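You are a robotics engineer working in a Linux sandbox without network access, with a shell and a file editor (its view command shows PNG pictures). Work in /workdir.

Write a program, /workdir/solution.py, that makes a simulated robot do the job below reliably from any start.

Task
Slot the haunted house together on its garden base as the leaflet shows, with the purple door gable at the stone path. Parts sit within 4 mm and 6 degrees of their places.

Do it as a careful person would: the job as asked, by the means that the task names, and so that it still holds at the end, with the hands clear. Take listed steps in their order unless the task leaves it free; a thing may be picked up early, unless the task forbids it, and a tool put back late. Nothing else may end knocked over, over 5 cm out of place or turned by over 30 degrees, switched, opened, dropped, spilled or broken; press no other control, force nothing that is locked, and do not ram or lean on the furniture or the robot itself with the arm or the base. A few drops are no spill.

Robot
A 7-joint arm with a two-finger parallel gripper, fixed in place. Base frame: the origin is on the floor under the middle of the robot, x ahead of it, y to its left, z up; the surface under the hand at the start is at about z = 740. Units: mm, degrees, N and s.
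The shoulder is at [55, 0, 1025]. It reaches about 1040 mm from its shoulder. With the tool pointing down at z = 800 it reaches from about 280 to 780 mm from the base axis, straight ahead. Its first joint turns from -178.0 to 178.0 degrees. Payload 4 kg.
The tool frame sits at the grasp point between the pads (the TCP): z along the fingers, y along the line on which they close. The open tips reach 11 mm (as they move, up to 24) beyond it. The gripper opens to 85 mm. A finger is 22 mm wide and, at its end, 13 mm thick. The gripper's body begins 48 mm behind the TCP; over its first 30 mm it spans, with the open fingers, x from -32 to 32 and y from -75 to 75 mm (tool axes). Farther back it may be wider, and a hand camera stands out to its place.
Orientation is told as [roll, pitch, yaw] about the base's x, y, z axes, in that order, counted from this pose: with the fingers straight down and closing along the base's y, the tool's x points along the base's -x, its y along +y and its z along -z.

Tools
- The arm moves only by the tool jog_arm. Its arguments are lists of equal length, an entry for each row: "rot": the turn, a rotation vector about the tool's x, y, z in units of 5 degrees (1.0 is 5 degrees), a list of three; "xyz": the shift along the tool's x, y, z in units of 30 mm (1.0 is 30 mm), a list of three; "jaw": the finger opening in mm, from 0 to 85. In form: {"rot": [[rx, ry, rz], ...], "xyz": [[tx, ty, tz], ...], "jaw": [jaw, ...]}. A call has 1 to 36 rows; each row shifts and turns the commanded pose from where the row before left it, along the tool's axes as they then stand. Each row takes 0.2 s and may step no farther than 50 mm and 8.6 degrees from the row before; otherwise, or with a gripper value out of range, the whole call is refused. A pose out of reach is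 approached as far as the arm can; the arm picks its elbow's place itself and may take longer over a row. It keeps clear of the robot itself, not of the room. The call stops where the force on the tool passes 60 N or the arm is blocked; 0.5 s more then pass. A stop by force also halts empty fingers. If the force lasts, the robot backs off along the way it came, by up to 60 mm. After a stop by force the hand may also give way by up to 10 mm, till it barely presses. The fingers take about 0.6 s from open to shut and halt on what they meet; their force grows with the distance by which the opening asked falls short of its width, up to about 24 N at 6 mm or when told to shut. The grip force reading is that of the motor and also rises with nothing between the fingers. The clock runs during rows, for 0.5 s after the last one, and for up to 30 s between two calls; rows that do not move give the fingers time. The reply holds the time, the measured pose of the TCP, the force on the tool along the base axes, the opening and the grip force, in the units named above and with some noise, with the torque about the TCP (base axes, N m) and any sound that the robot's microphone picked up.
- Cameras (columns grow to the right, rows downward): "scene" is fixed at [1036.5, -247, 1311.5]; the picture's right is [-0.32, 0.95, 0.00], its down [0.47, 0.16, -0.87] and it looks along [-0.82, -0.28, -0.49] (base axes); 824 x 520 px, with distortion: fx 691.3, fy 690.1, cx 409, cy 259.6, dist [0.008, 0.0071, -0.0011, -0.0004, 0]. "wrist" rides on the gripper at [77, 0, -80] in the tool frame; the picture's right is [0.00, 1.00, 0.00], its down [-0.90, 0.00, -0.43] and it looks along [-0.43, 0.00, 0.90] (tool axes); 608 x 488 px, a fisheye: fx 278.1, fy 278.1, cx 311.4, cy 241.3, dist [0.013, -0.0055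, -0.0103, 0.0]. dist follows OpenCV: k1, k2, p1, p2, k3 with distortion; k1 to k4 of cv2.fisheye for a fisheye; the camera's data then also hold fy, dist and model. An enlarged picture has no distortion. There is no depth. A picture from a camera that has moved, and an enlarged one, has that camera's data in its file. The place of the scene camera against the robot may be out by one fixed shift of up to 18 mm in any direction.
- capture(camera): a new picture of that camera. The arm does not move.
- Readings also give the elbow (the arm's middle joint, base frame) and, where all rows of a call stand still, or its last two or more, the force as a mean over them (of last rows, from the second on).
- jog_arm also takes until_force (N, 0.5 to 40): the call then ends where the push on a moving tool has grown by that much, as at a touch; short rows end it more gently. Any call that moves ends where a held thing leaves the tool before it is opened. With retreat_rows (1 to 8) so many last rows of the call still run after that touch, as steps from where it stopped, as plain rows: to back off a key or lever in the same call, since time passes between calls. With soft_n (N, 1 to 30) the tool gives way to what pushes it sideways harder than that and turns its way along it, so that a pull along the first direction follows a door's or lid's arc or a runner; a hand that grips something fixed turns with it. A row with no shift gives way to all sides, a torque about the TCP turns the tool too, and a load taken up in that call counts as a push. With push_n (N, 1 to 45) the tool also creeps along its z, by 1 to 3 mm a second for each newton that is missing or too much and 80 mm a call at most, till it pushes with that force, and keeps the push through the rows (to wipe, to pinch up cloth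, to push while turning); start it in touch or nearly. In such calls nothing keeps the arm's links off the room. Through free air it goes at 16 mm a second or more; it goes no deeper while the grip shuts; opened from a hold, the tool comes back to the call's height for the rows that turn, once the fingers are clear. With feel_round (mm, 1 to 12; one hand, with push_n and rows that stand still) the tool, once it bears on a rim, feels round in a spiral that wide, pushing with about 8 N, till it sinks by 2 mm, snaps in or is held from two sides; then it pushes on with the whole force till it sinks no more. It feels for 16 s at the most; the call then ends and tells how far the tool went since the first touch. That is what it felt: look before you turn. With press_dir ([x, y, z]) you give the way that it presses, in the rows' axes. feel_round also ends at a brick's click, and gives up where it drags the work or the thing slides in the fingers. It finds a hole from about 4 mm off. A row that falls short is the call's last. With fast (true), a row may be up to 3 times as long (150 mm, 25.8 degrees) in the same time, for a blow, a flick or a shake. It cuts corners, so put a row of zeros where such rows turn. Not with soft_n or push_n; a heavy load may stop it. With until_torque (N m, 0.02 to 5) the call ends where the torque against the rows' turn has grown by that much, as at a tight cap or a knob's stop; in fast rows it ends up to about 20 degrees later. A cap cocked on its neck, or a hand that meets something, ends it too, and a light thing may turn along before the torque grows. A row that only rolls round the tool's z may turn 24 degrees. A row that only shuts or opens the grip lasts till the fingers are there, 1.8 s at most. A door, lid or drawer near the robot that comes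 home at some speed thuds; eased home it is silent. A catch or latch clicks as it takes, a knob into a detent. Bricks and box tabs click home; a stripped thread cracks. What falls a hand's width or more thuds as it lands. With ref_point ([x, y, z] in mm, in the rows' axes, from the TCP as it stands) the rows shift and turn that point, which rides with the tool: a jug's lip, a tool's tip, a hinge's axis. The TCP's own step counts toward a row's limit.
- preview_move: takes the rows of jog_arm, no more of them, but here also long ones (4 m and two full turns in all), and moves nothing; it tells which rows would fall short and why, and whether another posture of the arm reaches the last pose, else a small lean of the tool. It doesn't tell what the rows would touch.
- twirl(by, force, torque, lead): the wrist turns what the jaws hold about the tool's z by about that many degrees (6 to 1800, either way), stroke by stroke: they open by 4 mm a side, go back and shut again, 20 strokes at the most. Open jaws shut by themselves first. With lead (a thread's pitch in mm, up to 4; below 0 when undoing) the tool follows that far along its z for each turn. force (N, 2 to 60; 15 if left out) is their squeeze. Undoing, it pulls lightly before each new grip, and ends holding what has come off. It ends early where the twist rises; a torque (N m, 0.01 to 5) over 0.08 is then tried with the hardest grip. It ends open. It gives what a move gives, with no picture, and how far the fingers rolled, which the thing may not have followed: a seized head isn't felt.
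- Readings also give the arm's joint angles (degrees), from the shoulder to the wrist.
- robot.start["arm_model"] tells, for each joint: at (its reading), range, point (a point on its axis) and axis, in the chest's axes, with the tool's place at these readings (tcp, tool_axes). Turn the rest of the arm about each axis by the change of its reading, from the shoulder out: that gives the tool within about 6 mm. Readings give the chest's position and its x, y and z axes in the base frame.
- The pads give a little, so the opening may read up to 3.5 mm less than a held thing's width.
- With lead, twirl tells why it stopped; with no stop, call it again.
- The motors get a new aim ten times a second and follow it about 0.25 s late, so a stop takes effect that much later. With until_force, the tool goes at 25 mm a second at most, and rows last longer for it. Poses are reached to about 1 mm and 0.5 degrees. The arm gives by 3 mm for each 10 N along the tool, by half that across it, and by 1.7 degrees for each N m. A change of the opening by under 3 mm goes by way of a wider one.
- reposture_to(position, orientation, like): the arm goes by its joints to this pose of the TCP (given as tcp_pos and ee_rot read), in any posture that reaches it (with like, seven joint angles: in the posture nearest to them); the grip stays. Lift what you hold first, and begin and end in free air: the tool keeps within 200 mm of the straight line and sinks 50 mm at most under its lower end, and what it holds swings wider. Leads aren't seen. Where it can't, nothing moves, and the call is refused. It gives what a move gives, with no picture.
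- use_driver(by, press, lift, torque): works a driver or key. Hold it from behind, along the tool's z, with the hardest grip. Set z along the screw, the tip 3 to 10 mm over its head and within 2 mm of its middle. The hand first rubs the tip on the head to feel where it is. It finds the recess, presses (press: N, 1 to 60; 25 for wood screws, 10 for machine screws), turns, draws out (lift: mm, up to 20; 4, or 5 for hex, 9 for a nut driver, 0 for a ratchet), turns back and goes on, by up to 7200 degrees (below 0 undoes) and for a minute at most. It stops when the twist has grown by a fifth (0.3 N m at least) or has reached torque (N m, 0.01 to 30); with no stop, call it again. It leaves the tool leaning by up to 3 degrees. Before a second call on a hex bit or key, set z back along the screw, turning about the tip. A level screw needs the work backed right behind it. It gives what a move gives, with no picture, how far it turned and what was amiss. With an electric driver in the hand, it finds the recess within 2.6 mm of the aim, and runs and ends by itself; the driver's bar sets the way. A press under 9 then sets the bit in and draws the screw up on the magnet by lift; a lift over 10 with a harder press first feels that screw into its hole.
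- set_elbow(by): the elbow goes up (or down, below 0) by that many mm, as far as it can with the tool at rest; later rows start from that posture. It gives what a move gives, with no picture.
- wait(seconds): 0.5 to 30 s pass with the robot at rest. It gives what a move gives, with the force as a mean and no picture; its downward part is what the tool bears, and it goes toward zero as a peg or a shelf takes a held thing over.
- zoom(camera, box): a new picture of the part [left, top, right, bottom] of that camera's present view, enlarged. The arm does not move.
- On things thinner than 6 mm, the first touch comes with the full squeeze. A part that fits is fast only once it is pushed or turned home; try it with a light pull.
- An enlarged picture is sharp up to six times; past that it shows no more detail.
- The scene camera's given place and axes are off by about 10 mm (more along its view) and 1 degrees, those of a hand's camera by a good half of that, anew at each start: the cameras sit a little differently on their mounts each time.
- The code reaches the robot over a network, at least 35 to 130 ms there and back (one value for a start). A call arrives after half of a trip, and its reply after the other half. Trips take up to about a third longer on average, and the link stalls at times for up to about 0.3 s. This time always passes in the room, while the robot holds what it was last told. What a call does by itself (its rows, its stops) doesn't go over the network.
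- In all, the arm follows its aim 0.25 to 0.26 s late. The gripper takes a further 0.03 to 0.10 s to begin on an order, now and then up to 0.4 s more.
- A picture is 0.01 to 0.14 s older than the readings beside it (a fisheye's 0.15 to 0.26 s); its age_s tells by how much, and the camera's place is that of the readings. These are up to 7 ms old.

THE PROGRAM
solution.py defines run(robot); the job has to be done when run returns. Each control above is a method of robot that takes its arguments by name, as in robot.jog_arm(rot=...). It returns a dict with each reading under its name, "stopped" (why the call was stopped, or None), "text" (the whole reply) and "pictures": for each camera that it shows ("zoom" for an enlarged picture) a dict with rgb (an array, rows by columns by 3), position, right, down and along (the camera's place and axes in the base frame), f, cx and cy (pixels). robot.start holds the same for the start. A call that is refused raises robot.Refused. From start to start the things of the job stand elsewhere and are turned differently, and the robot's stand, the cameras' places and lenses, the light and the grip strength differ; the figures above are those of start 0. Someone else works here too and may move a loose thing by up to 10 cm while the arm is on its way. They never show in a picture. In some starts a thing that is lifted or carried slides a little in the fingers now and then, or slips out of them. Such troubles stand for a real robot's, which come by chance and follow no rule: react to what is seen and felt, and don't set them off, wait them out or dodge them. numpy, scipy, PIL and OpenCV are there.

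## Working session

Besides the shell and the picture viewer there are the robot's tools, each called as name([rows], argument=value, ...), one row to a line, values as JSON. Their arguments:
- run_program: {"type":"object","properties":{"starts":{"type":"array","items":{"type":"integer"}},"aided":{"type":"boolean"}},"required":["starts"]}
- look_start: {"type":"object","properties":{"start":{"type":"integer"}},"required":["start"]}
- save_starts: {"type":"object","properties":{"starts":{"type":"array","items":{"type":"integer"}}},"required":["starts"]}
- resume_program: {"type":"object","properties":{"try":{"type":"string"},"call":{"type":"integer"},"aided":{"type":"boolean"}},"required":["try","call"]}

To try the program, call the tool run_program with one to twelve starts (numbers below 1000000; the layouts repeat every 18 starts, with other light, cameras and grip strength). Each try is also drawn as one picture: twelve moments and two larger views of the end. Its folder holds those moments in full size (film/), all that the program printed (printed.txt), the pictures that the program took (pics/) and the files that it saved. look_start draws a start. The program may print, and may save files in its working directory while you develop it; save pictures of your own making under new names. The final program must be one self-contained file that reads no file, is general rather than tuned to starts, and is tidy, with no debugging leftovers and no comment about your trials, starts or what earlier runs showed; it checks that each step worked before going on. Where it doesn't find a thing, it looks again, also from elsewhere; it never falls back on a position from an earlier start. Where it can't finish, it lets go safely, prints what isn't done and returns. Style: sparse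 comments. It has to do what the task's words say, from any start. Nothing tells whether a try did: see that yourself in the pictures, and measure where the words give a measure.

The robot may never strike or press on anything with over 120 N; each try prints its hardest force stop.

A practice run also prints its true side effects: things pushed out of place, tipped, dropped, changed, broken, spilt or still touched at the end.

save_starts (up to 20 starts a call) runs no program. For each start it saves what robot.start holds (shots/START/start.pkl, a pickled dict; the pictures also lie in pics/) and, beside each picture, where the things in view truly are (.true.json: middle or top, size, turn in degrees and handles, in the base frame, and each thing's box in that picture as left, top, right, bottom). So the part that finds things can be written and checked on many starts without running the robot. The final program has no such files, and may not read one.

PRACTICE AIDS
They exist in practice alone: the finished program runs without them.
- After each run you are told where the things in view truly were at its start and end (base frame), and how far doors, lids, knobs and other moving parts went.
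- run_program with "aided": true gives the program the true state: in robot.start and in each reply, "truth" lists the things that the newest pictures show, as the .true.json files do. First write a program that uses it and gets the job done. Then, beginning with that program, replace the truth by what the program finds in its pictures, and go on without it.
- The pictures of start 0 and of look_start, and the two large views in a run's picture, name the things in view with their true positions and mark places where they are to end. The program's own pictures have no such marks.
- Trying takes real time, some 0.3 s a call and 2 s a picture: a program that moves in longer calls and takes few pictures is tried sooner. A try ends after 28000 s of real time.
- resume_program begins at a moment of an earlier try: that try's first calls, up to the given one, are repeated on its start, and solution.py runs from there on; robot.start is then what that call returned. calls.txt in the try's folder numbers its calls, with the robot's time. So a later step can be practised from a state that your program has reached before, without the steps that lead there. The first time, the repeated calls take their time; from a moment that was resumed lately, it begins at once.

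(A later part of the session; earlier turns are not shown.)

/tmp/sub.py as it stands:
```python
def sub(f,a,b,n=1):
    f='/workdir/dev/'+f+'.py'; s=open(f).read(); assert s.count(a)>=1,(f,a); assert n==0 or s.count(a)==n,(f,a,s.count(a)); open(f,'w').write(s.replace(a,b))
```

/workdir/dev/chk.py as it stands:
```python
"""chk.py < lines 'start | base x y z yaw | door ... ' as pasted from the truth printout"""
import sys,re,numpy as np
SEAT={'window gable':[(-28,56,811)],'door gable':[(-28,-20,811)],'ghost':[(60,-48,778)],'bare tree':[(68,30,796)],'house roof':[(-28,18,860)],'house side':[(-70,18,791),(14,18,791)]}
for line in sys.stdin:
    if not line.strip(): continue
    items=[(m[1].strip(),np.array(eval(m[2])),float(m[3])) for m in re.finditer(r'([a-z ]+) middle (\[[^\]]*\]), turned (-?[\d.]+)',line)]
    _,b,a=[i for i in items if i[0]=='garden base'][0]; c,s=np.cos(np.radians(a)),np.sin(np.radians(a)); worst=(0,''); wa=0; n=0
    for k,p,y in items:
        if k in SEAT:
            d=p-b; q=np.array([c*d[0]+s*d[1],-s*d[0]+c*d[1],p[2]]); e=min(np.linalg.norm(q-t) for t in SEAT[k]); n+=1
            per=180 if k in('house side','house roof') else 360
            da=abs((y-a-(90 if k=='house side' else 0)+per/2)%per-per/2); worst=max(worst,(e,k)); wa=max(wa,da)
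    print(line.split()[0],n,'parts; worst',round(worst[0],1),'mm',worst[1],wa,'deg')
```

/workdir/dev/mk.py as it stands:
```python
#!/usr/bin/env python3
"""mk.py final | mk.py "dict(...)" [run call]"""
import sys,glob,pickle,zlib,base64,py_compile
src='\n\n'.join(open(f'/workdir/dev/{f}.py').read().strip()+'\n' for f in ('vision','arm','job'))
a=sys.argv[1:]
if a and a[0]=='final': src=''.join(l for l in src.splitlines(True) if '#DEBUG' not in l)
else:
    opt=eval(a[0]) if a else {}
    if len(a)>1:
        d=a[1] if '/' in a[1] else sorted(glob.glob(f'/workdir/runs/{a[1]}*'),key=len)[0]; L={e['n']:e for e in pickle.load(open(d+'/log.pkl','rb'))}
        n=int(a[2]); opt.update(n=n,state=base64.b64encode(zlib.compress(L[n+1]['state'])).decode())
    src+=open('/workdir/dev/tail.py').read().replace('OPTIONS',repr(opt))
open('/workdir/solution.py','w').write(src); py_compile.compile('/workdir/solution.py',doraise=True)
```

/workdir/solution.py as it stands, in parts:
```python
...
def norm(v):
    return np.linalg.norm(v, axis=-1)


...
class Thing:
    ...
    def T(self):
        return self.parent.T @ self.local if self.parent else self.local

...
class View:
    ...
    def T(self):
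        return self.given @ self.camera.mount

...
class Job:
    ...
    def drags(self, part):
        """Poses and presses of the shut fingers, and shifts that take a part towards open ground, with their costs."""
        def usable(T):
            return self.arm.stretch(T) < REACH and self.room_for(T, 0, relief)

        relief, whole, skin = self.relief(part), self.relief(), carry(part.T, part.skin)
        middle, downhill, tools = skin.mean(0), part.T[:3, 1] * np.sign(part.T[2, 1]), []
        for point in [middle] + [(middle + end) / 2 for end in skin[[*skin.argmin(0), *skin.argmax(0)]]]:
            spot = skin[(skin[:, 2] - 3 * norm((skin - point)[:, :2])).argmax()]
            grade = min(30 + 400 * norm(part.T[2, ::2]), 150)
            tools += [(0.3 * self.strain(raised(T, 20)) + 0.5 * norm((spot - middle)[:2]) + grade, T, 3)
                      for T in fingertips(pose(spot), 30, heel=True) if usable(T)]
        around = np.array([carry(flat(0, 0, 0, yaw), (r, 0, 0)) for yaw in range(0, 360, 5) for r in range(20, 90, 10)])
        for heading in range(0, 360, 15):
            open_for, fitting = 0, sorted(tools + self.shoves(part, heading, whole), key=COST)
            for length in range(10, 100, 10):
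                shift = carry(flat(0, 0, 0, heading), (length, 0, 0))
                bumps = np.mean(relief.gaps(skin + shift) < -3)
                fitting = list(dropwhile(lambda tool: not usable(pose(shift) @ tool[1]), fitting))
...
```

```bash
cd /workdir && python3 - <<'E'
exec(open('/tmp/sub.py').read())
sub('job',"""            grade = min(30 + 400 * norm(part.T[2, ::2]), 150)
""","""            grade, press = min(30 + 400 * norm(part.T[2, ::2]), 150), min(3 + part.misses, 6)
""")
sub('job',"grade, T, 3)","grade, T, press)")
E
python3 dev/mk.py final && cp solution.py dev/final_v4.py && wc -l solution.py && awk 'length>130 {print FILENAME": "FNR": "length}' solution.py; grep -n "DEBUG\|TRACE\|hook(\|truth\|open(\|pickle\|print(" solution.py; python3 -m pyflakes solution.py 2>/dev/null; grep -n "^ *#" solution.py; diff dev/final_v3.py solution.py
```

```text
1632 solution.py
836:                print('Keeping the first posture:', refusal)
1569:                print(f'Setting the {part.kind} down:', trouble)
1611:                print('Setback:', trouble)
1621:                print('Setback:', trouble)
1630:        print('Stopped:', trouble)
1632:    print('Not in place: ' + ', '.join(job.undone()) if job.undone() else 'The house is together.')
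18:# ---------------------------------------------------------------- poses
68:# ---------------------------------------------------------------- the kit
76:# Two values: as the colour looks on a plate that stands, and on one that lies.
147:        # A row: point, tangent, way into its surface, that surface's normal, colour and breadth.
215:# What is printed on the plates: colour, middle and half size.
307:# ---------------------------------------------------------------- seeing
463:                # Edges that run one way in a picture count about as much as those that run the other way.
609:    # A small part hardly alters the colours of a stand, so there the stand itself serves as the surroundings.
658:# ---------------------------------------------------------------- moving
844:# ---------------------------------------------------------------- grasps and places
861:# Where the fingertips may reach to on a part's faces, and the point of the tool's z about which it leans.
865:# Where a plate has edges for both pads: the middle, the way across, the width, and a shift for leaning fingers.
952:# ---------------------------------------------------------------- the job
966:    # -- looking
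1098:        # The racks flank the base and the leaflet stands behind it.
1159:        # Front and back look alike, so the smaller turn from the last known pose is taken.
1169:    # -- planning
1335:    # -- handling
1511:                # The depth of the hold is seen least well, so a shortfall that repeats is put down to that.
260a261,264
> def blocks_of(things):
>     return [(prism, thing.T) for thing in things for prism in thing.prisms]
> 
> 
353,354c357,358
<     def covered(self, things):
<         """The pixels that show the hand or these things."""
---
>     def covered(self, blocks):
>         """The pixels that show these blocks."""
356c360
<         for prism, T in self.blockers + [(p, thing.T) for thing in things for p in thing.prisms]:
---
>         for prism, T in blocks:
364c368
<         for prism, T in self.blockers + [(p, thing.T) for thing in world for p in thing.prisms]:
---
>         for prism, T in self.blockers + blocks_of(world):
561c565,573
<     def __init__(self, view, inks, known, centre, radius):
---
>     def __init__(self, view, inks, known, stands, centre, radius):
>         def straight(layer):
>             return cv2.remap(layer.astype(np.float32), uv, None, cv2.INTER_LINEAR)
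> 
>         def frequency(region):
>             counts = np.zeros([b.max() + 1 for b in bins])
>             np.add.at(counts, bins, (region + 0.05) * free * (0.05 + (norm(ground - centre) < max(radius, 120))))
>             return gaussian_filter(counts / counts.sum() * 27, (0.9, 0.9, 2.5), mode='constant')[bins] + 0.002
> 
567,569c579,580
<         rgb = cv2.GaussianBlur(view.rgb, (0, 0), 0.3 * view.picture['f'] / self.f)
<         rgb, covered = (cv2.remap(layer, uv, None, cv2.INTER_LINEAR) for layer in (rgb, view.covered(known).astype(np.float32)))
<         free = (1 - 0.8 * covered) * (rgb.max(-1) > 12)
---
>         rgb = straight(cv2.GaussianBlur(view.rgb, (0, 0), 0.3 * view.picture['f'] / self.f))
>         free = (1 - 0.8 * straight(view.covered(view.blockers + blocks_of(known)))) * (rgb.max(-1) > 12)
574,576c585,589
<         counts = np.zeros([b.max() + 1 for b in bins])
<         np.add.at(counts, bins, free * (0.05 + (norm(ground - centre) < max(radius, 120))))
<         common = gaussian_filter(counts / counts.sum() * 27, (0.9, 0.9, 2.5), mode='constant')[bins] + 0.002
---
>         common = frequency(1)
>         if stands:
>             lawn, wood = (straight(view.covered(blocks_of(s for s in stands if s.kind == kind))) > 0.5
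>                           for kind in ('base', 'rack'))
>             common = np.select([wood, lawn], [frequency(wood), np.minimum(common, frequency(lawn))], common)
590c603
< def hunt(views, kind, known, relief, centre, radius, decoys):
---
> def hunt(views, kind, others, relief, centre, radius, decoys):
595c608,611
<     sights = [Evidence(view, inks, known, centre, radius) for view in views]
---
>     known = [thing for thing in others if thing.kind not in ('base', 'rack')]
>     # A small part hardly alters the colours of a stand, so there the stand itself serves as the surroundings.
>     stands = [thing for thing in others if thing not in known and kind in ('ghost', 'tree')]
>     sights = [Evidence(view, inks, known, stands, centre, radius) for view in views]
884,887c900,905
< def fingertips(frame, step):
<     """Poses of the shut hand with its tips on the origin of a level frame."""
<     return [frame @ flat(0, 0, abs(lean) / 5.5, yaw) @ DOWN @ pose(turn=(0, lean, 0)) @ pose((0, 0, -tip_of(0)))
<             for yaw in range(0, 360, step) for lean in range(-36, 37, 12)]
---
> def fingertips(frame, step, heel=False):
>     """Poses of the shut hand with its tips, or just their lower edge, on the origin of a level frame."""
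>     most = 48 if heel else 36
>     return [frame @ flat(0, 0, 0 if heel else abs(lean) / 5.5, yaw) @ DOWN @ pose(turn=(0, lean, 0))
>             @ pose((11 * np.sign(lean) * heel, 0, -tip_of(0)))
>             for yaw, lean in product(range(0, 360, step), range(-most, most + 1, 12))]
1094,1095c1112
<         rest = [thing for thing in self.world if thing is not part]
<         known, fits, decoys, best = [thing for thing in rest if isinstance(thing, Part)], [], [], 0
---
>         rest, fits, decoys, best = [thing for thing in self.world if thing is not part], [], [], 0
1098c1115
<             guesses = hunt(views, part.kind, known, self.relief(part), centre, radius, decoys)
---
>             guesses = hunt(views, part.kind, rest, self.relief(part), centre, radius, decoys)
1110c1127
<         centre = np.r_[part.hinge[:2, 3], self.table - 2]
---
>         centre, last = np.r_[part.hinge[:2, 3], self.table - 2], part.T
1116a1134
>                     self.find(stand, views, before[:2, 3], 100, 30)
1120c1138
<                 if self.inspect(part):
---
>                 if self.inspect(part, last):
1126c1144
<     def inspect(self, part):
---
>     def inspect(self, part, last):
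1140a1159,1161
>         # Front and back look alike, so the smaller turn from the last known pose is taken.
>         if np.trace((inv(last) @ part.T)[:2, :2]) < 0:
>             part.local = part.local @ flat(0, 0, 0, 180)
1239c1260,1261
<                 onward.append(self.strain(raised(give, place.depth + 12)) + 40 * place.stage)
---
>                 backwards = part.kind in SLOTS and place.stage == SEATED and place.local[0, 0] < 0
>                 onward.append(self.strain(raised(give, place.depth + 12)) + 40 * place.stage + 120 * backwards)
1269,1271c1291,1293
<             grade = min(30 + 400 * norm(part.T[2, ::2]), 150)
<             tools += [(0.3 * self.strain(raised(T, 20)) + 0.5 * norm((spot - middle)[:2]) + grade, T, 6)
<                       for T in fingertips(pose(spot), 30) if usable(T)]
---
>             grade, press = min(30 + 400 * norm(part.T[2, ::2]), 150), min(3 + part.misses, 6)
>             tools += [(0.3 * self.strain(raised(T, 20)) + 0.5 * norm((spot - middle)[:2]) + grade, T, press)
>                       for T in fingertips(pose(spot), 30, heel=True) if usable(T)]
1286,1288c1308,1311
<                 yield (fitting[0][0] + 1000 * bumps + 10 * crowd - 150 * open_for + abs(length - 35) - 50 * downhill @ shift / length
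<                        + max(stretch - REACH + 30, 340 - stretch, 0) + 0.1 * norm(middle + shift - self.base.T[:3, 3])
<                        + 8 * brink + self.chance.uniform(0, 25 * part.misses)), *fitting[0][1:], shift
---
>                 cost, T, press = fitting[0]
>                 cost += 1000 * bumps + 10 * crowd + 8 * brink - 150 * open_for - 50 * downhill @ shift / length
>                 cost += max(stretch - REACH + 30, 340 - stretch, 0) + 0.1 * norm(middle + shift - self.base.T[:3, 3])
>                 yield cost + abs(length - 35) + self.chance.uniform(0, 25 * part.misses), T, press, shift
1386c1409
<             arm.jog([arm.aim] * 3 + arm.path(arm.aim, goal, 1.1, eased=False), push_n=press)
---
>             arm.jog([arm.aim] * 3 + arm.path(arm.aim, goal, 1.1, eased=False), push_n=press, press_dir=(-T[2, :3]).tolist())
```

run_program(starts=[1042,1043,1044,1045,1046,1047,1048,1049,1050,1051,1052,1053], aided=false)

```text
start 1042: the program ran to its end; ended at 381 s after 220 calls; force stops 0; side effects: none; picture: runs/038_start1042/film.png
truly, at the start (base frame, mm): garden base middle [266.0, -669.0, 748.0], turned -170.0 degrees; door gable middle [459.0, -625.0, 811.0], turned 159.0 degrees; window gable middle [52.0, -687.0, 811.0], turned 180.0 degrees; bare tree middle [52.0, -612.0, 796.0], turned 180.0 degrees; ghost middle [512.0, -484.0, 778.0], turned 159.0 degrees; house side middle [485.0, -555.0, 779.0], turned 159.0 degrees; house side middle [52.0, -537.0, 779.0], turned 180.0 degrees; house roof middle [296.0, -475.0, 789.0], turned -164.0 degrees; slotted block middle [52.0, -612.0, 748.0], turned 180.0 degrees; slotted block middle [485.0, -555.0, 748.0], turned 159.0 degrees
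truly, at the end (base frame, mm): garden base middle [260.0, -632.0, 748.0], turned -171.0 degrees; door gable middle [285.0, -607.0, 811.0], turned -171.0 degrees; window gable middle [297.0, -683.0, 811.0], turned -171.0 degrees; bare tree middle [198.0, -672.0, 796.0], turned -171.0 degrees; ghost middle [194.0, -593.0, 778.0], turned -171.0 degrees; house side middle [332.0, -639.0, 791.0], turned 99.0 degrees; house side middle [249.0, -652.0, 791.0], turned -81.0 degrees; house roof middle [291.0, -646.0, 860.0], turned -171.0 degrees; slotted block middle [52.0, -612.0, 748.0], turned 180.0 degrees; slotted block middle [484.0, -556.0, 748.0], turned 159.0 degrees
The house is together.

start 1043: the program ran to its end; ended at 830 s after 443 calls; force stops 0; side effects: none; picture: runs/038_start1043/film.png
truly, at the start (base frame, mm): garden base middle [204.0, -652.0, 748.0], turned 174.0 degrees; door gable middle [408.0, -631.0, 811.0], turned 161.0 degrees; window gable middle [19.0, -675.0, 811.0], turned -176.0 degrees; bare tree middle [14.0, -600.0, 796.0], turned -176.0 degrees; ghost middle [457.0, -490.0, 778.0], turned 161.0 degrees; house side middle [432.0, -560.0, 779.0], turned 161.0 degrees; house side middle [8.0, -525.0, 779.0], turned -176.0 degrees; house roof middle [243.0, -455.0, 789.0], turned -157.0 degrees; tea light middle [635.0, -450.0, 759.0], turned 0.0 degrees; slotted block middle [432.0, -560.0, 748.0], turned 161.0 degrees; tea light middle [705.0, -450.0, 759.0], turned 0.0 degrees
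truly, at the end (base frame, mm): garden base middle [198.0, -642.0, 748.0], turned 172.0 degrees; door gable middle [229.0, -627.0, 811.0], turned 172.0 degrees; window gable middle [218.0, -702.0, 811.0], turned 172.0 degrees; bare tree middle [127.0, -662.0, 796.0], turned 172.0 degrees; ghost middle [145.0, -586.0, 778.0], turned 172.0 degrees; house side middle [182.0, -658.0, 791.0], turned 82.0 degrees; house side middle [265.0, -671.0, 791.0], turned -98.0 degrees; house roof middle [223.0, -665.0, 860.0], turned -8.0 degrees; slotted block middle [14.0, -601.0, 748.0], turned -176.0 degrees; slotted block middle [433.0, -559.0, 748.0], turned 161.0 degrees
Setback: the window gable slid in the fingers
Setback: the arm was stopped in row 10: the held thing left the tool; the commanded pose is now the measured one
Setback: the arm was stopped in row 8: the held thing left the tool; the commanded pose is now the measured one
Setback: the arm was stopped in row 13: the held thing left the tool; the commanded pose is now the measured one
Setback: the arm was stopped in row 8: the held thing left the tool; the commanded pose is now the measured one
The house is together.

start 1044: the program ran to its end; ended at 342 s after 197 calls; force stops 0; side effects: none; picture: runs/038_start1044/film.png
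truly, at the start (base frame, mm): garden base middle [325.0, -487.0, 748.0], turned 175.0 degrees; door gable middle [584.0, -518.0, 811.0], turned -150.0 degrees; window gable middle [102.0, -631.0, 811.0], turned 170.0 degrees; bare tree middle [115.0, -558.0, 796.0], turned 170.0 degrees; ghost middle [509.0, -389.0, 778.0], turned -150.0 degrees; house side middle [547.0, -454.0, 779.0], turned -150.0 degrees; house side middle [128.0, -484.0, 779.0], turned 170.0 degrees; house roof middle [334.0, -332.0, 789.0], turned 178.0 degrees; slotted block middle [115.0, -558.0, 748.0], turned 170.0 degrees; slotted block middle [547.0, -454.0, 748.0], turned -150.0 degrees
truly, at the end (base frame, mm): garden base middle [324.0, -488.0, 748.0], turned 175.0 degrees; door gable middle [354.0, -470.0, 811.0], turned 176.0 degrees; window gable middle [348.0, -546.0, 811.0], turned 176.0 degrees; bare tree middle [254.0, -512.0, 796.0], turned 175.0 degrees; ghost middle [268.0, -435.0, 778.0], turned 175.0 degrees; house side middle [393.0, -511.0, 791.0], turned 85.0 degrees; house side middle [309.0, -505.0, 791.0], turned 85.0 degrees; house roof middle [351.0, -507.0, 860.0], turned 175.0 degrees; slotted block middle [115.0, -558.0, 748.0], turned 170.0 degrees; slotted block middle [546.0, -453.0, 748.0], turned -150.0 degrees
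The house is together.

start 1045: the program ran to its end; ended at 432 s after 242 calls; force stops 0; side effects: none; picture: runs/038_start1045/film.png
truly, at the start (base frame, mm): garden base middle [378.0, -553.0, 748.0], turned 79.0 degrees; door gable middle [588.0, -523.0, 811.0], turned -179.0 degrees; window gable middle [164.0, -615.0, 811.0], turned 164.0 degrees; bare tree middle [185.0, -542.0, 796.0], turned 164.0 degrees; ghost middle [584.0, -373.0, 778.0], turned -179.0 degrees; house side middle [586.0, -448.0, 779.0], turned -179.0 degrees; house side middle [205.0, -470.0, 779.0], turned 164.0 degrees; house roof middle [289.0, -323.0, 789.0], turned -9.0 degrees; slotted block middle [185.0, -542.0, 748.0], turned 164.0 degrees; short leg middle [-154.0, -581.0, 775.0], turned 0.0 degrees; short leg middle [-154.0, -627.0, 775.0], turned 0.0 degrees; long leg middle [-146.0, -673.0, 777.0], turned 0.0 degrees; leg block middle [-150.0, -650.0, 751.0], turned 180.0 degrees; long leg middle [-146.0, -719.0, 777.0], turned 0.0 degrees
truly, at the end (base frame, mm): garden base middle [377.0, -553.0, 748.0], turned 80.0 degrees; door gable middle [392.0, -584.0, 811.0], turned 80.0 degrees; window gable middle [317.0, -570.0, 811.0], turned 80.0 degrees; bare tree middle [359.0, -481.0, 796.0], turned 79.0 degrees; ghost middle [435.0, -502.0, 778.0], turned 80.0 degrees; house side middle [362.0, -536.0, 791.0], turned 170.0 degrees; house side middle [347.0, -618.0, 791.0], turned 170.0 degrees; house roof middle [354.0, -577.0, 860.0], turned -100.0 degrees; slotted block middle [185.0, -538.0, 748.0], turned 164.0 degrees; slotted block middle [586.0, -445.0, 748.0], turned -179.0 degrees
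Setback: the side slid in the fingers
Setback: the tree slid in the fingers
The house is together.

start 1046: the program ran to its end; ended at 360 s after 204 calls; force stops 0; side effects: none; picture: runs/038_start1046/film.png
truly, at the start (base frame, mm): garden base middle [276.0, -571.0, 748.0], turned 5.0 degrees; door gable middle [480.0, -515.0, 811.0], turned 166.0 degrees; window gable middle [64.0, -661.0, 811.0], turned -176.0 degrees; bare tree middle [59.0, -587.0, 796.0], turned -176.0 degrees; ghost middle [515.0, -369.0, 778.0], turned 166.0 degrees; house side middle [498.0, -442.0, 779.0], turned 166.0 degrees; house side middle [53.0, -512.0, 779.0], turned -176.0 degrees; house roof middle [220.0, -356.0, 789.0], turned 117.0 degrees; slotted block middle [59.0, -587.0, 748.0], turned -176.0 degrees; leaflet middle [250.0, -833.0, 873.0], turned -179.0 degrees
truly, at the end (base frame, mm): garden base middle [277.0, -572.0, 748.0], turned 5.0 degrees; door gable middle [250.0, -595.0, 811.0], turned 6.0 degrees; window gable middle [243.0, -519.0, 811.0], turned 6.0 degrees; bare tree middle [342.0, -536.0, 796.0], turned 5.0 degrees; ghost middle [341.0, -614.0, 778.0], turned 5.0 degrees; house side middle [205.0, -561.0, 791.0], turned 96.0 degrees; house side middle [288.0, -552.0, 791.0], turned -84.0 degrees; house roof middle [247.0, -557.0, 860.0], turned -175.0 degrees; slotted block middle [59.0, -586.0, 748.0], turned -176.0 degrees; slotted block middle [498.0, -443.0, 748.0], turned 166.0 degrees; leaflet middle [250.0, -833.0, 873.0], turned -179.0 degrees
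The house is together.

start 1047: the program ran to its end; ended at 360 s after 211 calls; force stops 0; side effects: none; picture: runs/038_start1047/film.png
truly, at the start (base frame, mm): garden base middle [368.0, -567.0, 748.0], turned -178.0 degrees; door gable middle [568.0, -529.0, 811.0], turned -179.0 degrees; window gable middle [156.0, -523.0, 811.0], turned 179.0 degrees; bare tree middle [157.0, -448.0, 796.0], turned 179.0 degrees; ghost middle [565.0, -379.0, 778.0], turned -179.0 degrees; house side middle [566.0, -454.0, 779.0], turned -179.0 degrees; house side middle [158.0, -373.0, 779.0], turned 179.0 degrees; house roof middle [404.0, -391.0, 789.0], turned -26.0 degrees; slotted block middle [157.0, -448.0, 748.0], turned 179.0 degrees; slotted block middle [566.0, -454.0, 748.0], turned -179.0 degrees
truly, at the end (base frame, mm): garden base middle [367.0, -566.0, 748.0], turned -178.0 degrees; door gable middle [394.0, -544.0, 811.0], turned -178.0 degrees; window gable middle [397.0, -621.0, 811.0], turned -178.0 degrees; bare tree middle [300.0, -598.0, 796.0], turned -178.0 degrees; ghost middle [305.0, -520.0, 778.0], turned -178.0 degrees; house side middle [353.0, -584.0, 791.0], turned 92.0 degrees; house side middle [437.0, -581.0, 791.0], turned 92.0 degrees; house roof middle [396.0, -583.0, 860.0], turned 2.0 degrees; slotted block middle [157.0, -449.0, 748.0], turned 179.0 degrees; slotted block middle [566.0, -453.0, 748.0], turned -179.0 degrees; leaflet middle [338.0, -833.0, 873.0], turned 167.0 degrees
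The house is together.

start 1048: the program ran to its end; ended at 455 s after 254 calls; force stops 0; side effects: none; picture: runs/038_start1048/film.png
truly, at the start (base frame, mm): garden base middle [219.0, -609.0, 748.0], turned -172.0 degrees; door gable middle [441.0, -598.0, 811.0], turned -172.0 degrees; window gable middle [14.0, -714.0, 811.0], turned 177.0 degrees; bare tree middle [18.0, -639.0, 796.0], turned 177.0 degrees; ghost middle [421.0, -449.0, 778.0], turned -172.0 degrees; house side middle [431.0, -523.0, 779.0], turned -172.0 degrees; house side middle [22.0, -565.0, 779.0], turned 177.0 degrees; house roof middle [237.0, -435.0, 789.0], turned 18.0 degrees; slotted block middle [18.0, -639.0, 748.0], turned 177.0 degrees
truly, at the end (base frame, mm): garden base middle [220.0, -609.0, 748.0], turned -172.0 degrees; door gable middle [245.0, -586.0, 811.0], turned -172.0 degrees; window gable middle [255.0, -661.0, 811.0], turned -172.0 degrees; bare tree middle [156.0, -648.0, 796.0], turned -172.0 degrees; ghost middle [154.0, -570.0, 778.0], turned -172.0 degrees; house side middle [209.0, -629.0, 791.0], turned 98.0 degrees; house side middle [291.0, -618.0, 791.0], turned -82.0 degrees; house roof middle [250.0, -624.0, 860.0], turned 8.0 degrees; slotted block middle [18.0, -636.0, 748.0], turned 177.0 degrees; slotted block middle [431.0, -522.0, 748.0], turned -172.0 degrees
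Setback: the arm was stopped in row 8: the held thing left the tool; the commanded pose is now the measured one
The house is together.

start 1049: the program ran to its end; ended at 444 s after 266 calls; force stops 0; side effects: none; picture: runs/038_start1049/film.png
truly, at the start (base frame, mm): garden base middle [221.0, -617.0, 748.0], turned -175.0 degrees; door gable middle [420.0, -647.0, 811.0], turned 160.0 degrees; window gable middle [16.0, -671.0, 811.0], turned -176.0 degrees; bare tree middle [11.0, -597.0, 796.0], turned -176.0 degrees; ghost middle [471.0, -506.0, 778.0], turned 160.0 degrees; house side middle [445.0, -576.0, 779.0], turned 160.0 degrees; house side middle [6.0, -522.0, 779.0], turned -176.0 degrees; house roof middle [174.0, -435.0, 789.0], turned -119.0 degrees; slotted block middle [11.0, -597.0, 748.0], turned -176.0 degrees
truly, at the end (base frame, mm): garden base middle [221.0, -617.0, 748.0], turned -175.0 degrees; door gable middle [248.0, -595.0, 811.0], turned -175.0 degrees; window gable middle [254.0, -670.0, 811.0], turned -175.0 degrees; bare tree middle [156.0, -653.0, 796.0], turned -175.0 degrees; ghost middle [157.0, -575.0, 778.0], turned -175.0 degrees; house side middle [209.0, -636.0, 791.0], turned 95.0 degrees; house side middle [293.0, -629.0, 791.0], turned -85.0 degrees; house roof middle [251.0, -633.0, 860.0], turned 5.0 degrees; slotted block middle [11.0, -595.0, 748.0], turned -176.0 degrees; slotted block middle [446.0, -575.0, 748.0], turned 160.0 degrees
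Setback: the window gable slid in the fingers
Setback: the arm was stopped in row 2: the held thing left the tool; the commanded pose is now the measured one
Setback: the ghost slid in the fingers
The house is together.

start 1050: the program ran to its end; ended at 355 s after 205 calls; force stops 0; side effects: none; picture: runs/038_start1050/film.png
truly, at the start (base frame, mm): garden base middle [601.0, -369.0, 748.0], turned -132.0 degrees; door gable middle [750.0, -231.0, 811.0], turned -132.0 degrees; window gable middle [498.0, -551.0, 811.0], turned -133.0 degrees; bare tree middle [443.0, -501.0, 796.0], turned -133.0 degrees; ghost middle [639.0, -130.0, 778.0], turned -132.0 degrees; house side middle [694.0, -180.0, 779.0], turned -132.0 degrees; house side middle [387.0, -450.0, 779.0], turned -133.0 degrees; house roof middle [486.0, -218.0, 789.0], turned 120.0 degrees; slotted block middle [443.0, -501.0, 748.0], turned -133.0 degrees
truly, at the end (base frame, mm): garden base middle [599.0, -369.0, 748.0], turned -132.0 degrees; door gable middle [603.0, -335.0, 811.0], turned -132.0 degrees; window gable middle [659.0, -387.0, 811.0], turned -132.0 degrees; bare tree middle [575.0, -440.0, 796.0], turned -132.0 degrees; ghost middle [523.0, -381.0, 778.0], turned -132.0 degrees; house side middle [603.0, -392.0, 791.0], turned 138.0 degrees; house side middle [659.0, -330.0, 791.0], turned -42.0 degrees; house roof middle [631.0, -361.0, 860.0], turned -132.0 degrees; slotted block middle [443.0, -501.0, 748.0], turned -133.0 degrees; slotted block middle [693.0, -179.0, 748.0], turned -132.0 degrees
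The house is together.

start 1051: the program ran to its end; ended at 381 s after 209 calls; force stops 0; side effects: none; picture: runs/038_start1051/film.png
truly, at the start (base frame, mm): garden base middle [315.0, -518.0, 748.0], turned -5.0 degrees; door gable middle [541.0, -521.0, 811.0], turned 178.0 degrees; window gable middle [124.0, -526.0, 811.0], turned -174.0 degrees; bare tree middle [116.0, -451.0, 796.0], turned -174.0 degrees; ghost middle [546.0, -371.0, 778.0], turned 178.0 degrees; house side middle [543.0, -446.0, 779.0], turned 178.0 degrees; house side middle [107.0, -377.0, 779.0], turned -174.0 degrees; house roof middle [343.0, -332.0, 789.0], turned -154.0 degrees; slotted block middle [543.0, -446.0, 748.0], turned 178.0 degrees; slotted block middle [116.0, -451.0, 748.0], turned -174.0 degrees; leaflet middle [334.0, -748.0, 873.0], turned 175.0 degrees
truly, at the end (base frame, mm): garden base middle [316.0, -517.0, 748.0], turned -6.0 degrees; door gable middle [286.0, -534.0, 811.0], turned -6.0 degrees; window gable middle [293.0, -458.0, 811.0], turned -6.0 degrees; bare tree middle [386.0, -493.0, 796.0], turned -6.0 degrees; ghost middle [371.0, -570.0, 778.0], turned -6.0 degrees; house side middle [248.0, -492.0, 791.0], turned 84.0 degrees; house side middle [331.0, -501.0, 791.0], turned 85.0 degrees; house roof middle [289.0, -498.0, 860.0], turned 174.0 degrees; slotted block middle [116.0, -451.0, 748.0], turned -174.0 degrees; slotted block middle [544.0, -445.0, 748.0], turned 178.0 degrees; leaflet middle [334.0, -748.0, 873.0], turned 175.0 degrees
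The house is together.

start 1052: the program ran to its end; ended at 397 s after 229 calls; force stops 0; side effects: none; picture: runs/038_start1052/film.png
truly, at the start (base frame, mm): garden base middle [310.0, -620.0, 748.0], turned 169.0 degrees; door gable middle [500.0, -584.0, 811.0], turned 176.0 degrees; window gable middle [108.0, -604.0, 811.0], turned 179.0 degrees; bare tree middle [109.0, -529.0, 796.0], turned 179.0 degrees; ghost middle [509.0, -434.0, 778.0], turned 176.0 degrees; house side middle [505.0, -509.0, 779.0], turned 176.0 degrees; house side middle [110.0, -454.0, 779.0], turned 179.0 degrees; house roof middle [315.0, -414.0, 789.0], turned 170.0 degrees; slotted block middle [109.0, -529.0, 748.0], turned 179.0 degrees; slotted block middle [505.0, -509.0, 748.0], turned 176.0 degrees
truly, at the end (base frame, mm): garden base middle [294.0, -595.0, 748.0], turned 165.0 degrees; door gable middle [326.0, -583.0, 811.0], turned 165.0 degrees; window gable middle [307.0, -657.0, 811.0], turned 165.0 degrees; bare tree middle [221.0, -607.0, 796.0], turned 165.0 degrees; ghost middle [248.0, -533.0, 778.0], turned 165.0 degrees; house side middle [276.0, -609.0, 791.0], turned 75.0 degrees; house side middle [357.0, -631.0, 791.0], turned 75.0 degrees; house roof middle [317.0, -620.0, 860.0], turned 165.0 degrees; slotted block middle [109.0, -528.0, 748.0], turned 179.0 degrees; slotted block middle [504.0, -510.0, 748.0], turned 176.0 degrees
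The house is together.

start 1053: the program ran to its end; ended at 764 s after 380 calls; force stops 0; side effects: none; picture: runs/038_start1053/film.png
truly, at the start (base frame, mm): garden base middle [574.0, -363.0, 748.0], turned -133.0 degrees; door gable middle [718.0, -223.0, 811.0], turned -154.0 degrees; window gable middle [466.0, -530.0, 811.0], turned -136.0 degrees; bare tree middle [414.0, -476.0, 796.0], turned -136.0 degrees; ghost middle [651.0, -89.0, 778.0], turned -154.0 degrees; house side middle [685.0, -156.0, 779.0], turned -154.0 degrees; house side middle [361.0, -422.0, 779.0], turned -136.0 degrees; house roof middle [441.0, -245.0, 789.0], turned -67.0 degrees; slotted block middle [685.0, -156.0, 748.0], turned -154.0 degrees; tea light middle [767.0, 60.0, 759.0], turned 45.0 degrees
truly, at the end (base frame, mm): garden base middle [577.0, -361.0, 748.0], turned -132.0 degrees; door gable middle [581.0, -327.0, 811.0], turned -132.0 degrees; window gable middle [637.0, -377.0, 811.0], turned -132.0 degrees; bare tree middle [554.0, -432.0, 796.0], turned -132.0 degrees; ghost middle [501.0, -373.0, 778.0], turned -132.0 degrees; house side middle [581.0, -383.0, 791.0], turned 138.0 degrees; house side middle [638.0, -321.0, 791.0], turned -42.0 degrees; house roof middle [609.0, -352.0, 860.0], turned 48.0 degrees; slotted block middle [414.0, -478.0, 748.0], turned -136.0 degrees; slotted block middle [685.0, -156.0, 748.0], turned -154.0 degrees
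Setback: the arm was stopped in row 1: the held thing left the tool; the commanded pose is now the measured one
Setback: the ghost would not go in
The house is together.
```

```bash
cd /workdir && python3 dev/chk.py <<'E'
1042 : garden base middle [260.0, -632.0, 748.0], turned -171.0 degrees; door gable middle [285.0, -607.0, 811.0], turned -171.0 degrees; window gable middle [297.0, -683.0, 811.0], turned -171.0 degrees; bare tree middle [198.0, -672.0, 796.0], turned -171.0 degrees; ghost middle [194.0, -593.0, 778.0], turned -171.0 degrees; house side middle [332.0, -639.0, 791.0], turned 99.0 degrees; house side middle [249.0, -652.0, 791.0], turned -81.0 degrees; house roof middle [291.0, -646.0, 860.0], turned -171.0 degrees
1043 : garden base middle [198.0, -642.0, 748.0], turned 172.0 degrees; door gable middle [229.0, -627.0, 811.0], turned 172.0 degrees; window gable middle [218.0, -702.0, 811.0], turned 172.0 degrees; bare tree middle [127.0, -662.0, 796.0], turned 172.0 degrees; ghost middle [145.0, -586.0, 778.0], turned 172.0 degrees; house side middle [182.0, -658.0, 791.0], turned 82.0 degrees; house side middle [265.0, -671.0, 791.0], turned -98.0 degrees; house roof middle [223.0, -665.0, 860.0], turned -8.0 degrees
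1044 : garden base middle [324.0, -488.0, 748.0], turned 175.0 degrees; door gable middle [354.0, -470.0, 811.0], turned 176.0 degrees; window gable middle [348.0, -546.0, 811.0], turned 176.0 degrees; bare tree middle [254.0, -512.0, 796.0], turned 175.0 degrees; ghost middle [268.0, -435.0, 778.0], turned 175.0 degrees; house side middle [393.0, -511.0, 791.0], turned 85.0 degrees; house side middle [309.0, -505.0, 791.0], turned 85.0 degrees; house roof middle [351.0, -507.0, 860.0], turned 175.0 degrees
1045 : garden base middle [377.0, -553.0, 748.0], turned 80.0 degrees; door gable middle [392.0, -584.0, 811.0], turned 80.0 degrees; window gable middle [317.0, -570.0, 811.0], turned 80.0 degrees; bare tree middle [359.0, -481.0, 796.0], turned 79.0 degrees; ghost middle [435.0, -502.0, 778.0], turned 80.0 degrees; house side middle [362.0, -536.0, 791.0], turned 170.0 degrees; house side middle [347.0, -618.0, 791.0], turned 170.0 degrees; house roof middle [354.0, -577.0, 860.0], turned -100.0 degrees
1046 : garden base middle [277.0, -572.0, 748.0], turned 5.0 degrees; door gable middle [250.0, -595.0, 811.0], turned 6.0 degrees; window gable middle [243.0, -519.0, 811.0], turned 6.0 degrees; bare tree middle [342.0, -536.0, 796.0], turned 5.0 degrees; ghost middle [341.0, -614.0, 778.0], turned 5.0 degrees; house side middle [205.0, -561.0, 791.0], turned 96.0 degrees; house side middle [288.0, -552.0, 791.0], turned -84.0 degrees; house roof middle [247.0, -557.0, 860.0], turned -175.0 degrees
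1047 : garden base middle [367.0, -566.0, 748.0], turned -178.0 degrees; door gable middle [394.0, -544.0, 811.0], turned -178.0 degrees; window gable middle [397.0, -621.0, 811.0], turned -178.0 degrees; bare tree middle [300.0, -598.0, 796.0], turned -178.0 degrees; ghost middle [305.0, -520.0, 778.0], turned -178.0 degrees; house side middle [353.0, -584.0, 791.0], turned 92.0 degrees; house side middle [437.0, -581.0, 791.0], turned 92.0 degrees; house roof middle [396.0, -583.0, 860.0], turned 2.0 degrees
1048 : garden base middle [220.0, -609.0, 748.0], turned -172.0 degrees; door gable middle [245.0, -586.0, 811.0], turned -172.0 degrees; window gable middle [255.0, -661.0, 811.0], turned -172.0 degrees; bare tree middle [156.0, -648.0, 796.0], turned -172.0 degrees; ghost middle [154.0, -570.0, 778.0], turned -172.0 degrees; house side middle [209.0, -629.0, 791.0], turned 98.0 degrees; house side middle [291.0, -618.0, 791.0], turned -82.0 degrees; house roof middle [250.0, -624.0, 860.0], turned 8.0 degrees
1049 : garden base middle [221.0, -617.0, 748.0], turned -175.0 degrees; door gable middle [248.0, -595.0, 811.0], turned -175.0 degrees; window gable middle [254.0, -670.0, 811.0], turned -175.0 degrees; bare tree middle [156.0, -653.0, 796.0], turned -175.0 degrees; ghost middle [157.0, -575.0, 778.0], turned -175.0 degrees; house side middle [209.0, -636.0, 791.0], turned 95.0 degrees; house side middle [293.0, -629.0, 791.0], turned -85.0 degrees; house roof middle [251.0, -633.0, 860.0], turned 5.0 degrees
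1050 : garden base middle [599.0, -369.0, 748.0], turned -132.0 degrees; door gable middle [603.0, -335.0, 811.0], turned -132.0 degrees; window gable middle [659.0, -387.0, 811.0], turned -132.0 degrees; bare tree middle [575.0, -440.0, 796.0], turned -132.0 degrees; ghost middle [523.0, -381.0, 778.0], turned -132.0 degrees; house side middle [603.0, -392.0, 791.0], turned 138.0 degrees; house side middle [659.0, -330.0, 791.0], turned -42.0 degrees; house roof middle [631.0, -361.0, 860.0], turned -132.0 degrees
1051 : garden base middle [316.0, -517.0, 748.0], turned -6.0 degrees; door gable middle [286.0, -534.0, 811.0], turned -6.0 degrees; window gable middle [293.0, -458.0, 811.0], turned -6.0 degrees; bare tree middle [386.0, -493.0, 796.0], turned -6.0 degrees; ghost middle [371.0, -570.0, 778.0], turned -6.0 degrees; house side middle [248.0, -492.0, 791.0], turned 84.0 degrees; house side middle [331.0, -501.0, 791.0], turned 85.0 degrees; house roof middle [289.0, -498.0, 860.0], turned 174.0 degrees
1052 : garden base middle [294.0, -595.0, 748.0], turned 165.0 degrees; door gable middle [326.0, -583.0, 811.0], turned 165.0 degrees; window gable middle [307.0, -657.0, 811.0], turned 165.0 degrees; bare tree middle [221.0, -607.0, 796.0], turned 165.0 degrees; ghost middle [248.0, -533.0, 778.0], turned 165.0 degrees; house side middle [276.0, -609.0, 791.0], turned 75.0 degrees; house side middle [357.0, -631.0, 791.0], turned 75.0 degrees; house roof middle [317.0, -620.0, 860.0], turned 165.0 degrees
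1053 : garden base middle [577.0, -361.0, 748.0], turned -132.0 degrees; door gable middle [581.0, -327.0, 811.0], turned -132.0 degrees; window gable middle [637.0, -377.0, 811.0], turned -132.0 degrees; bare tree middle [554.0, -432.0, 796.0], turned -132.0 degrees; ghost middle [501.0, -373.0, 778.0], turned -132.0 degrees; house side middle [581.0, -383.0, 791.0], turned 138.0 degrees; house side middle [638.0, -321.0, 791.0], turned -42.0 degrees; house roof middle [609.0, -352.0, 860.0], turned 48.0 degrees
E
cmp solution.py dev/final_v4.py && echo same; head -5 runs/038_start1053/calls.txt; grep -n "left the tool" runs/038_start1053/calls.txt | cut -c1-200
```

```text
1042 7 parts; worst 1.2 mm ghost 0 deg
1043 7 parts; worst 1.4 mm house side 0 deg
1044 7 parts; worst 1.5 mm house roof 1.0 deg
1045 7 parts; worst 0.9 mm window gable 1.0 deg
1046 7 parts; worst 1.6 mm house side 1.0 deg
1047 7 parts; worst 1.1 mm door gable 0 deg
1048 7 parts; worst 1.2 mm house side 0 deg
1049 7 parts; worst 0.9 mm door gable 0 deg
1050 7 parts; worst 1.4 mm window gable 0 deg
1051 7 parts; worst 2.1 mm house roof 1.0 deg
1052 7 parts; worst 0.8 mm window gable 0 deg
1053 7 parts; worst 0.8 mm house side 0 deg
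same
1 7.7 s reposture_to
2 12.1 s jog_arm
3 12.2 s capture
4 12.6 s zoom
5 17.7 s jog_arm
```

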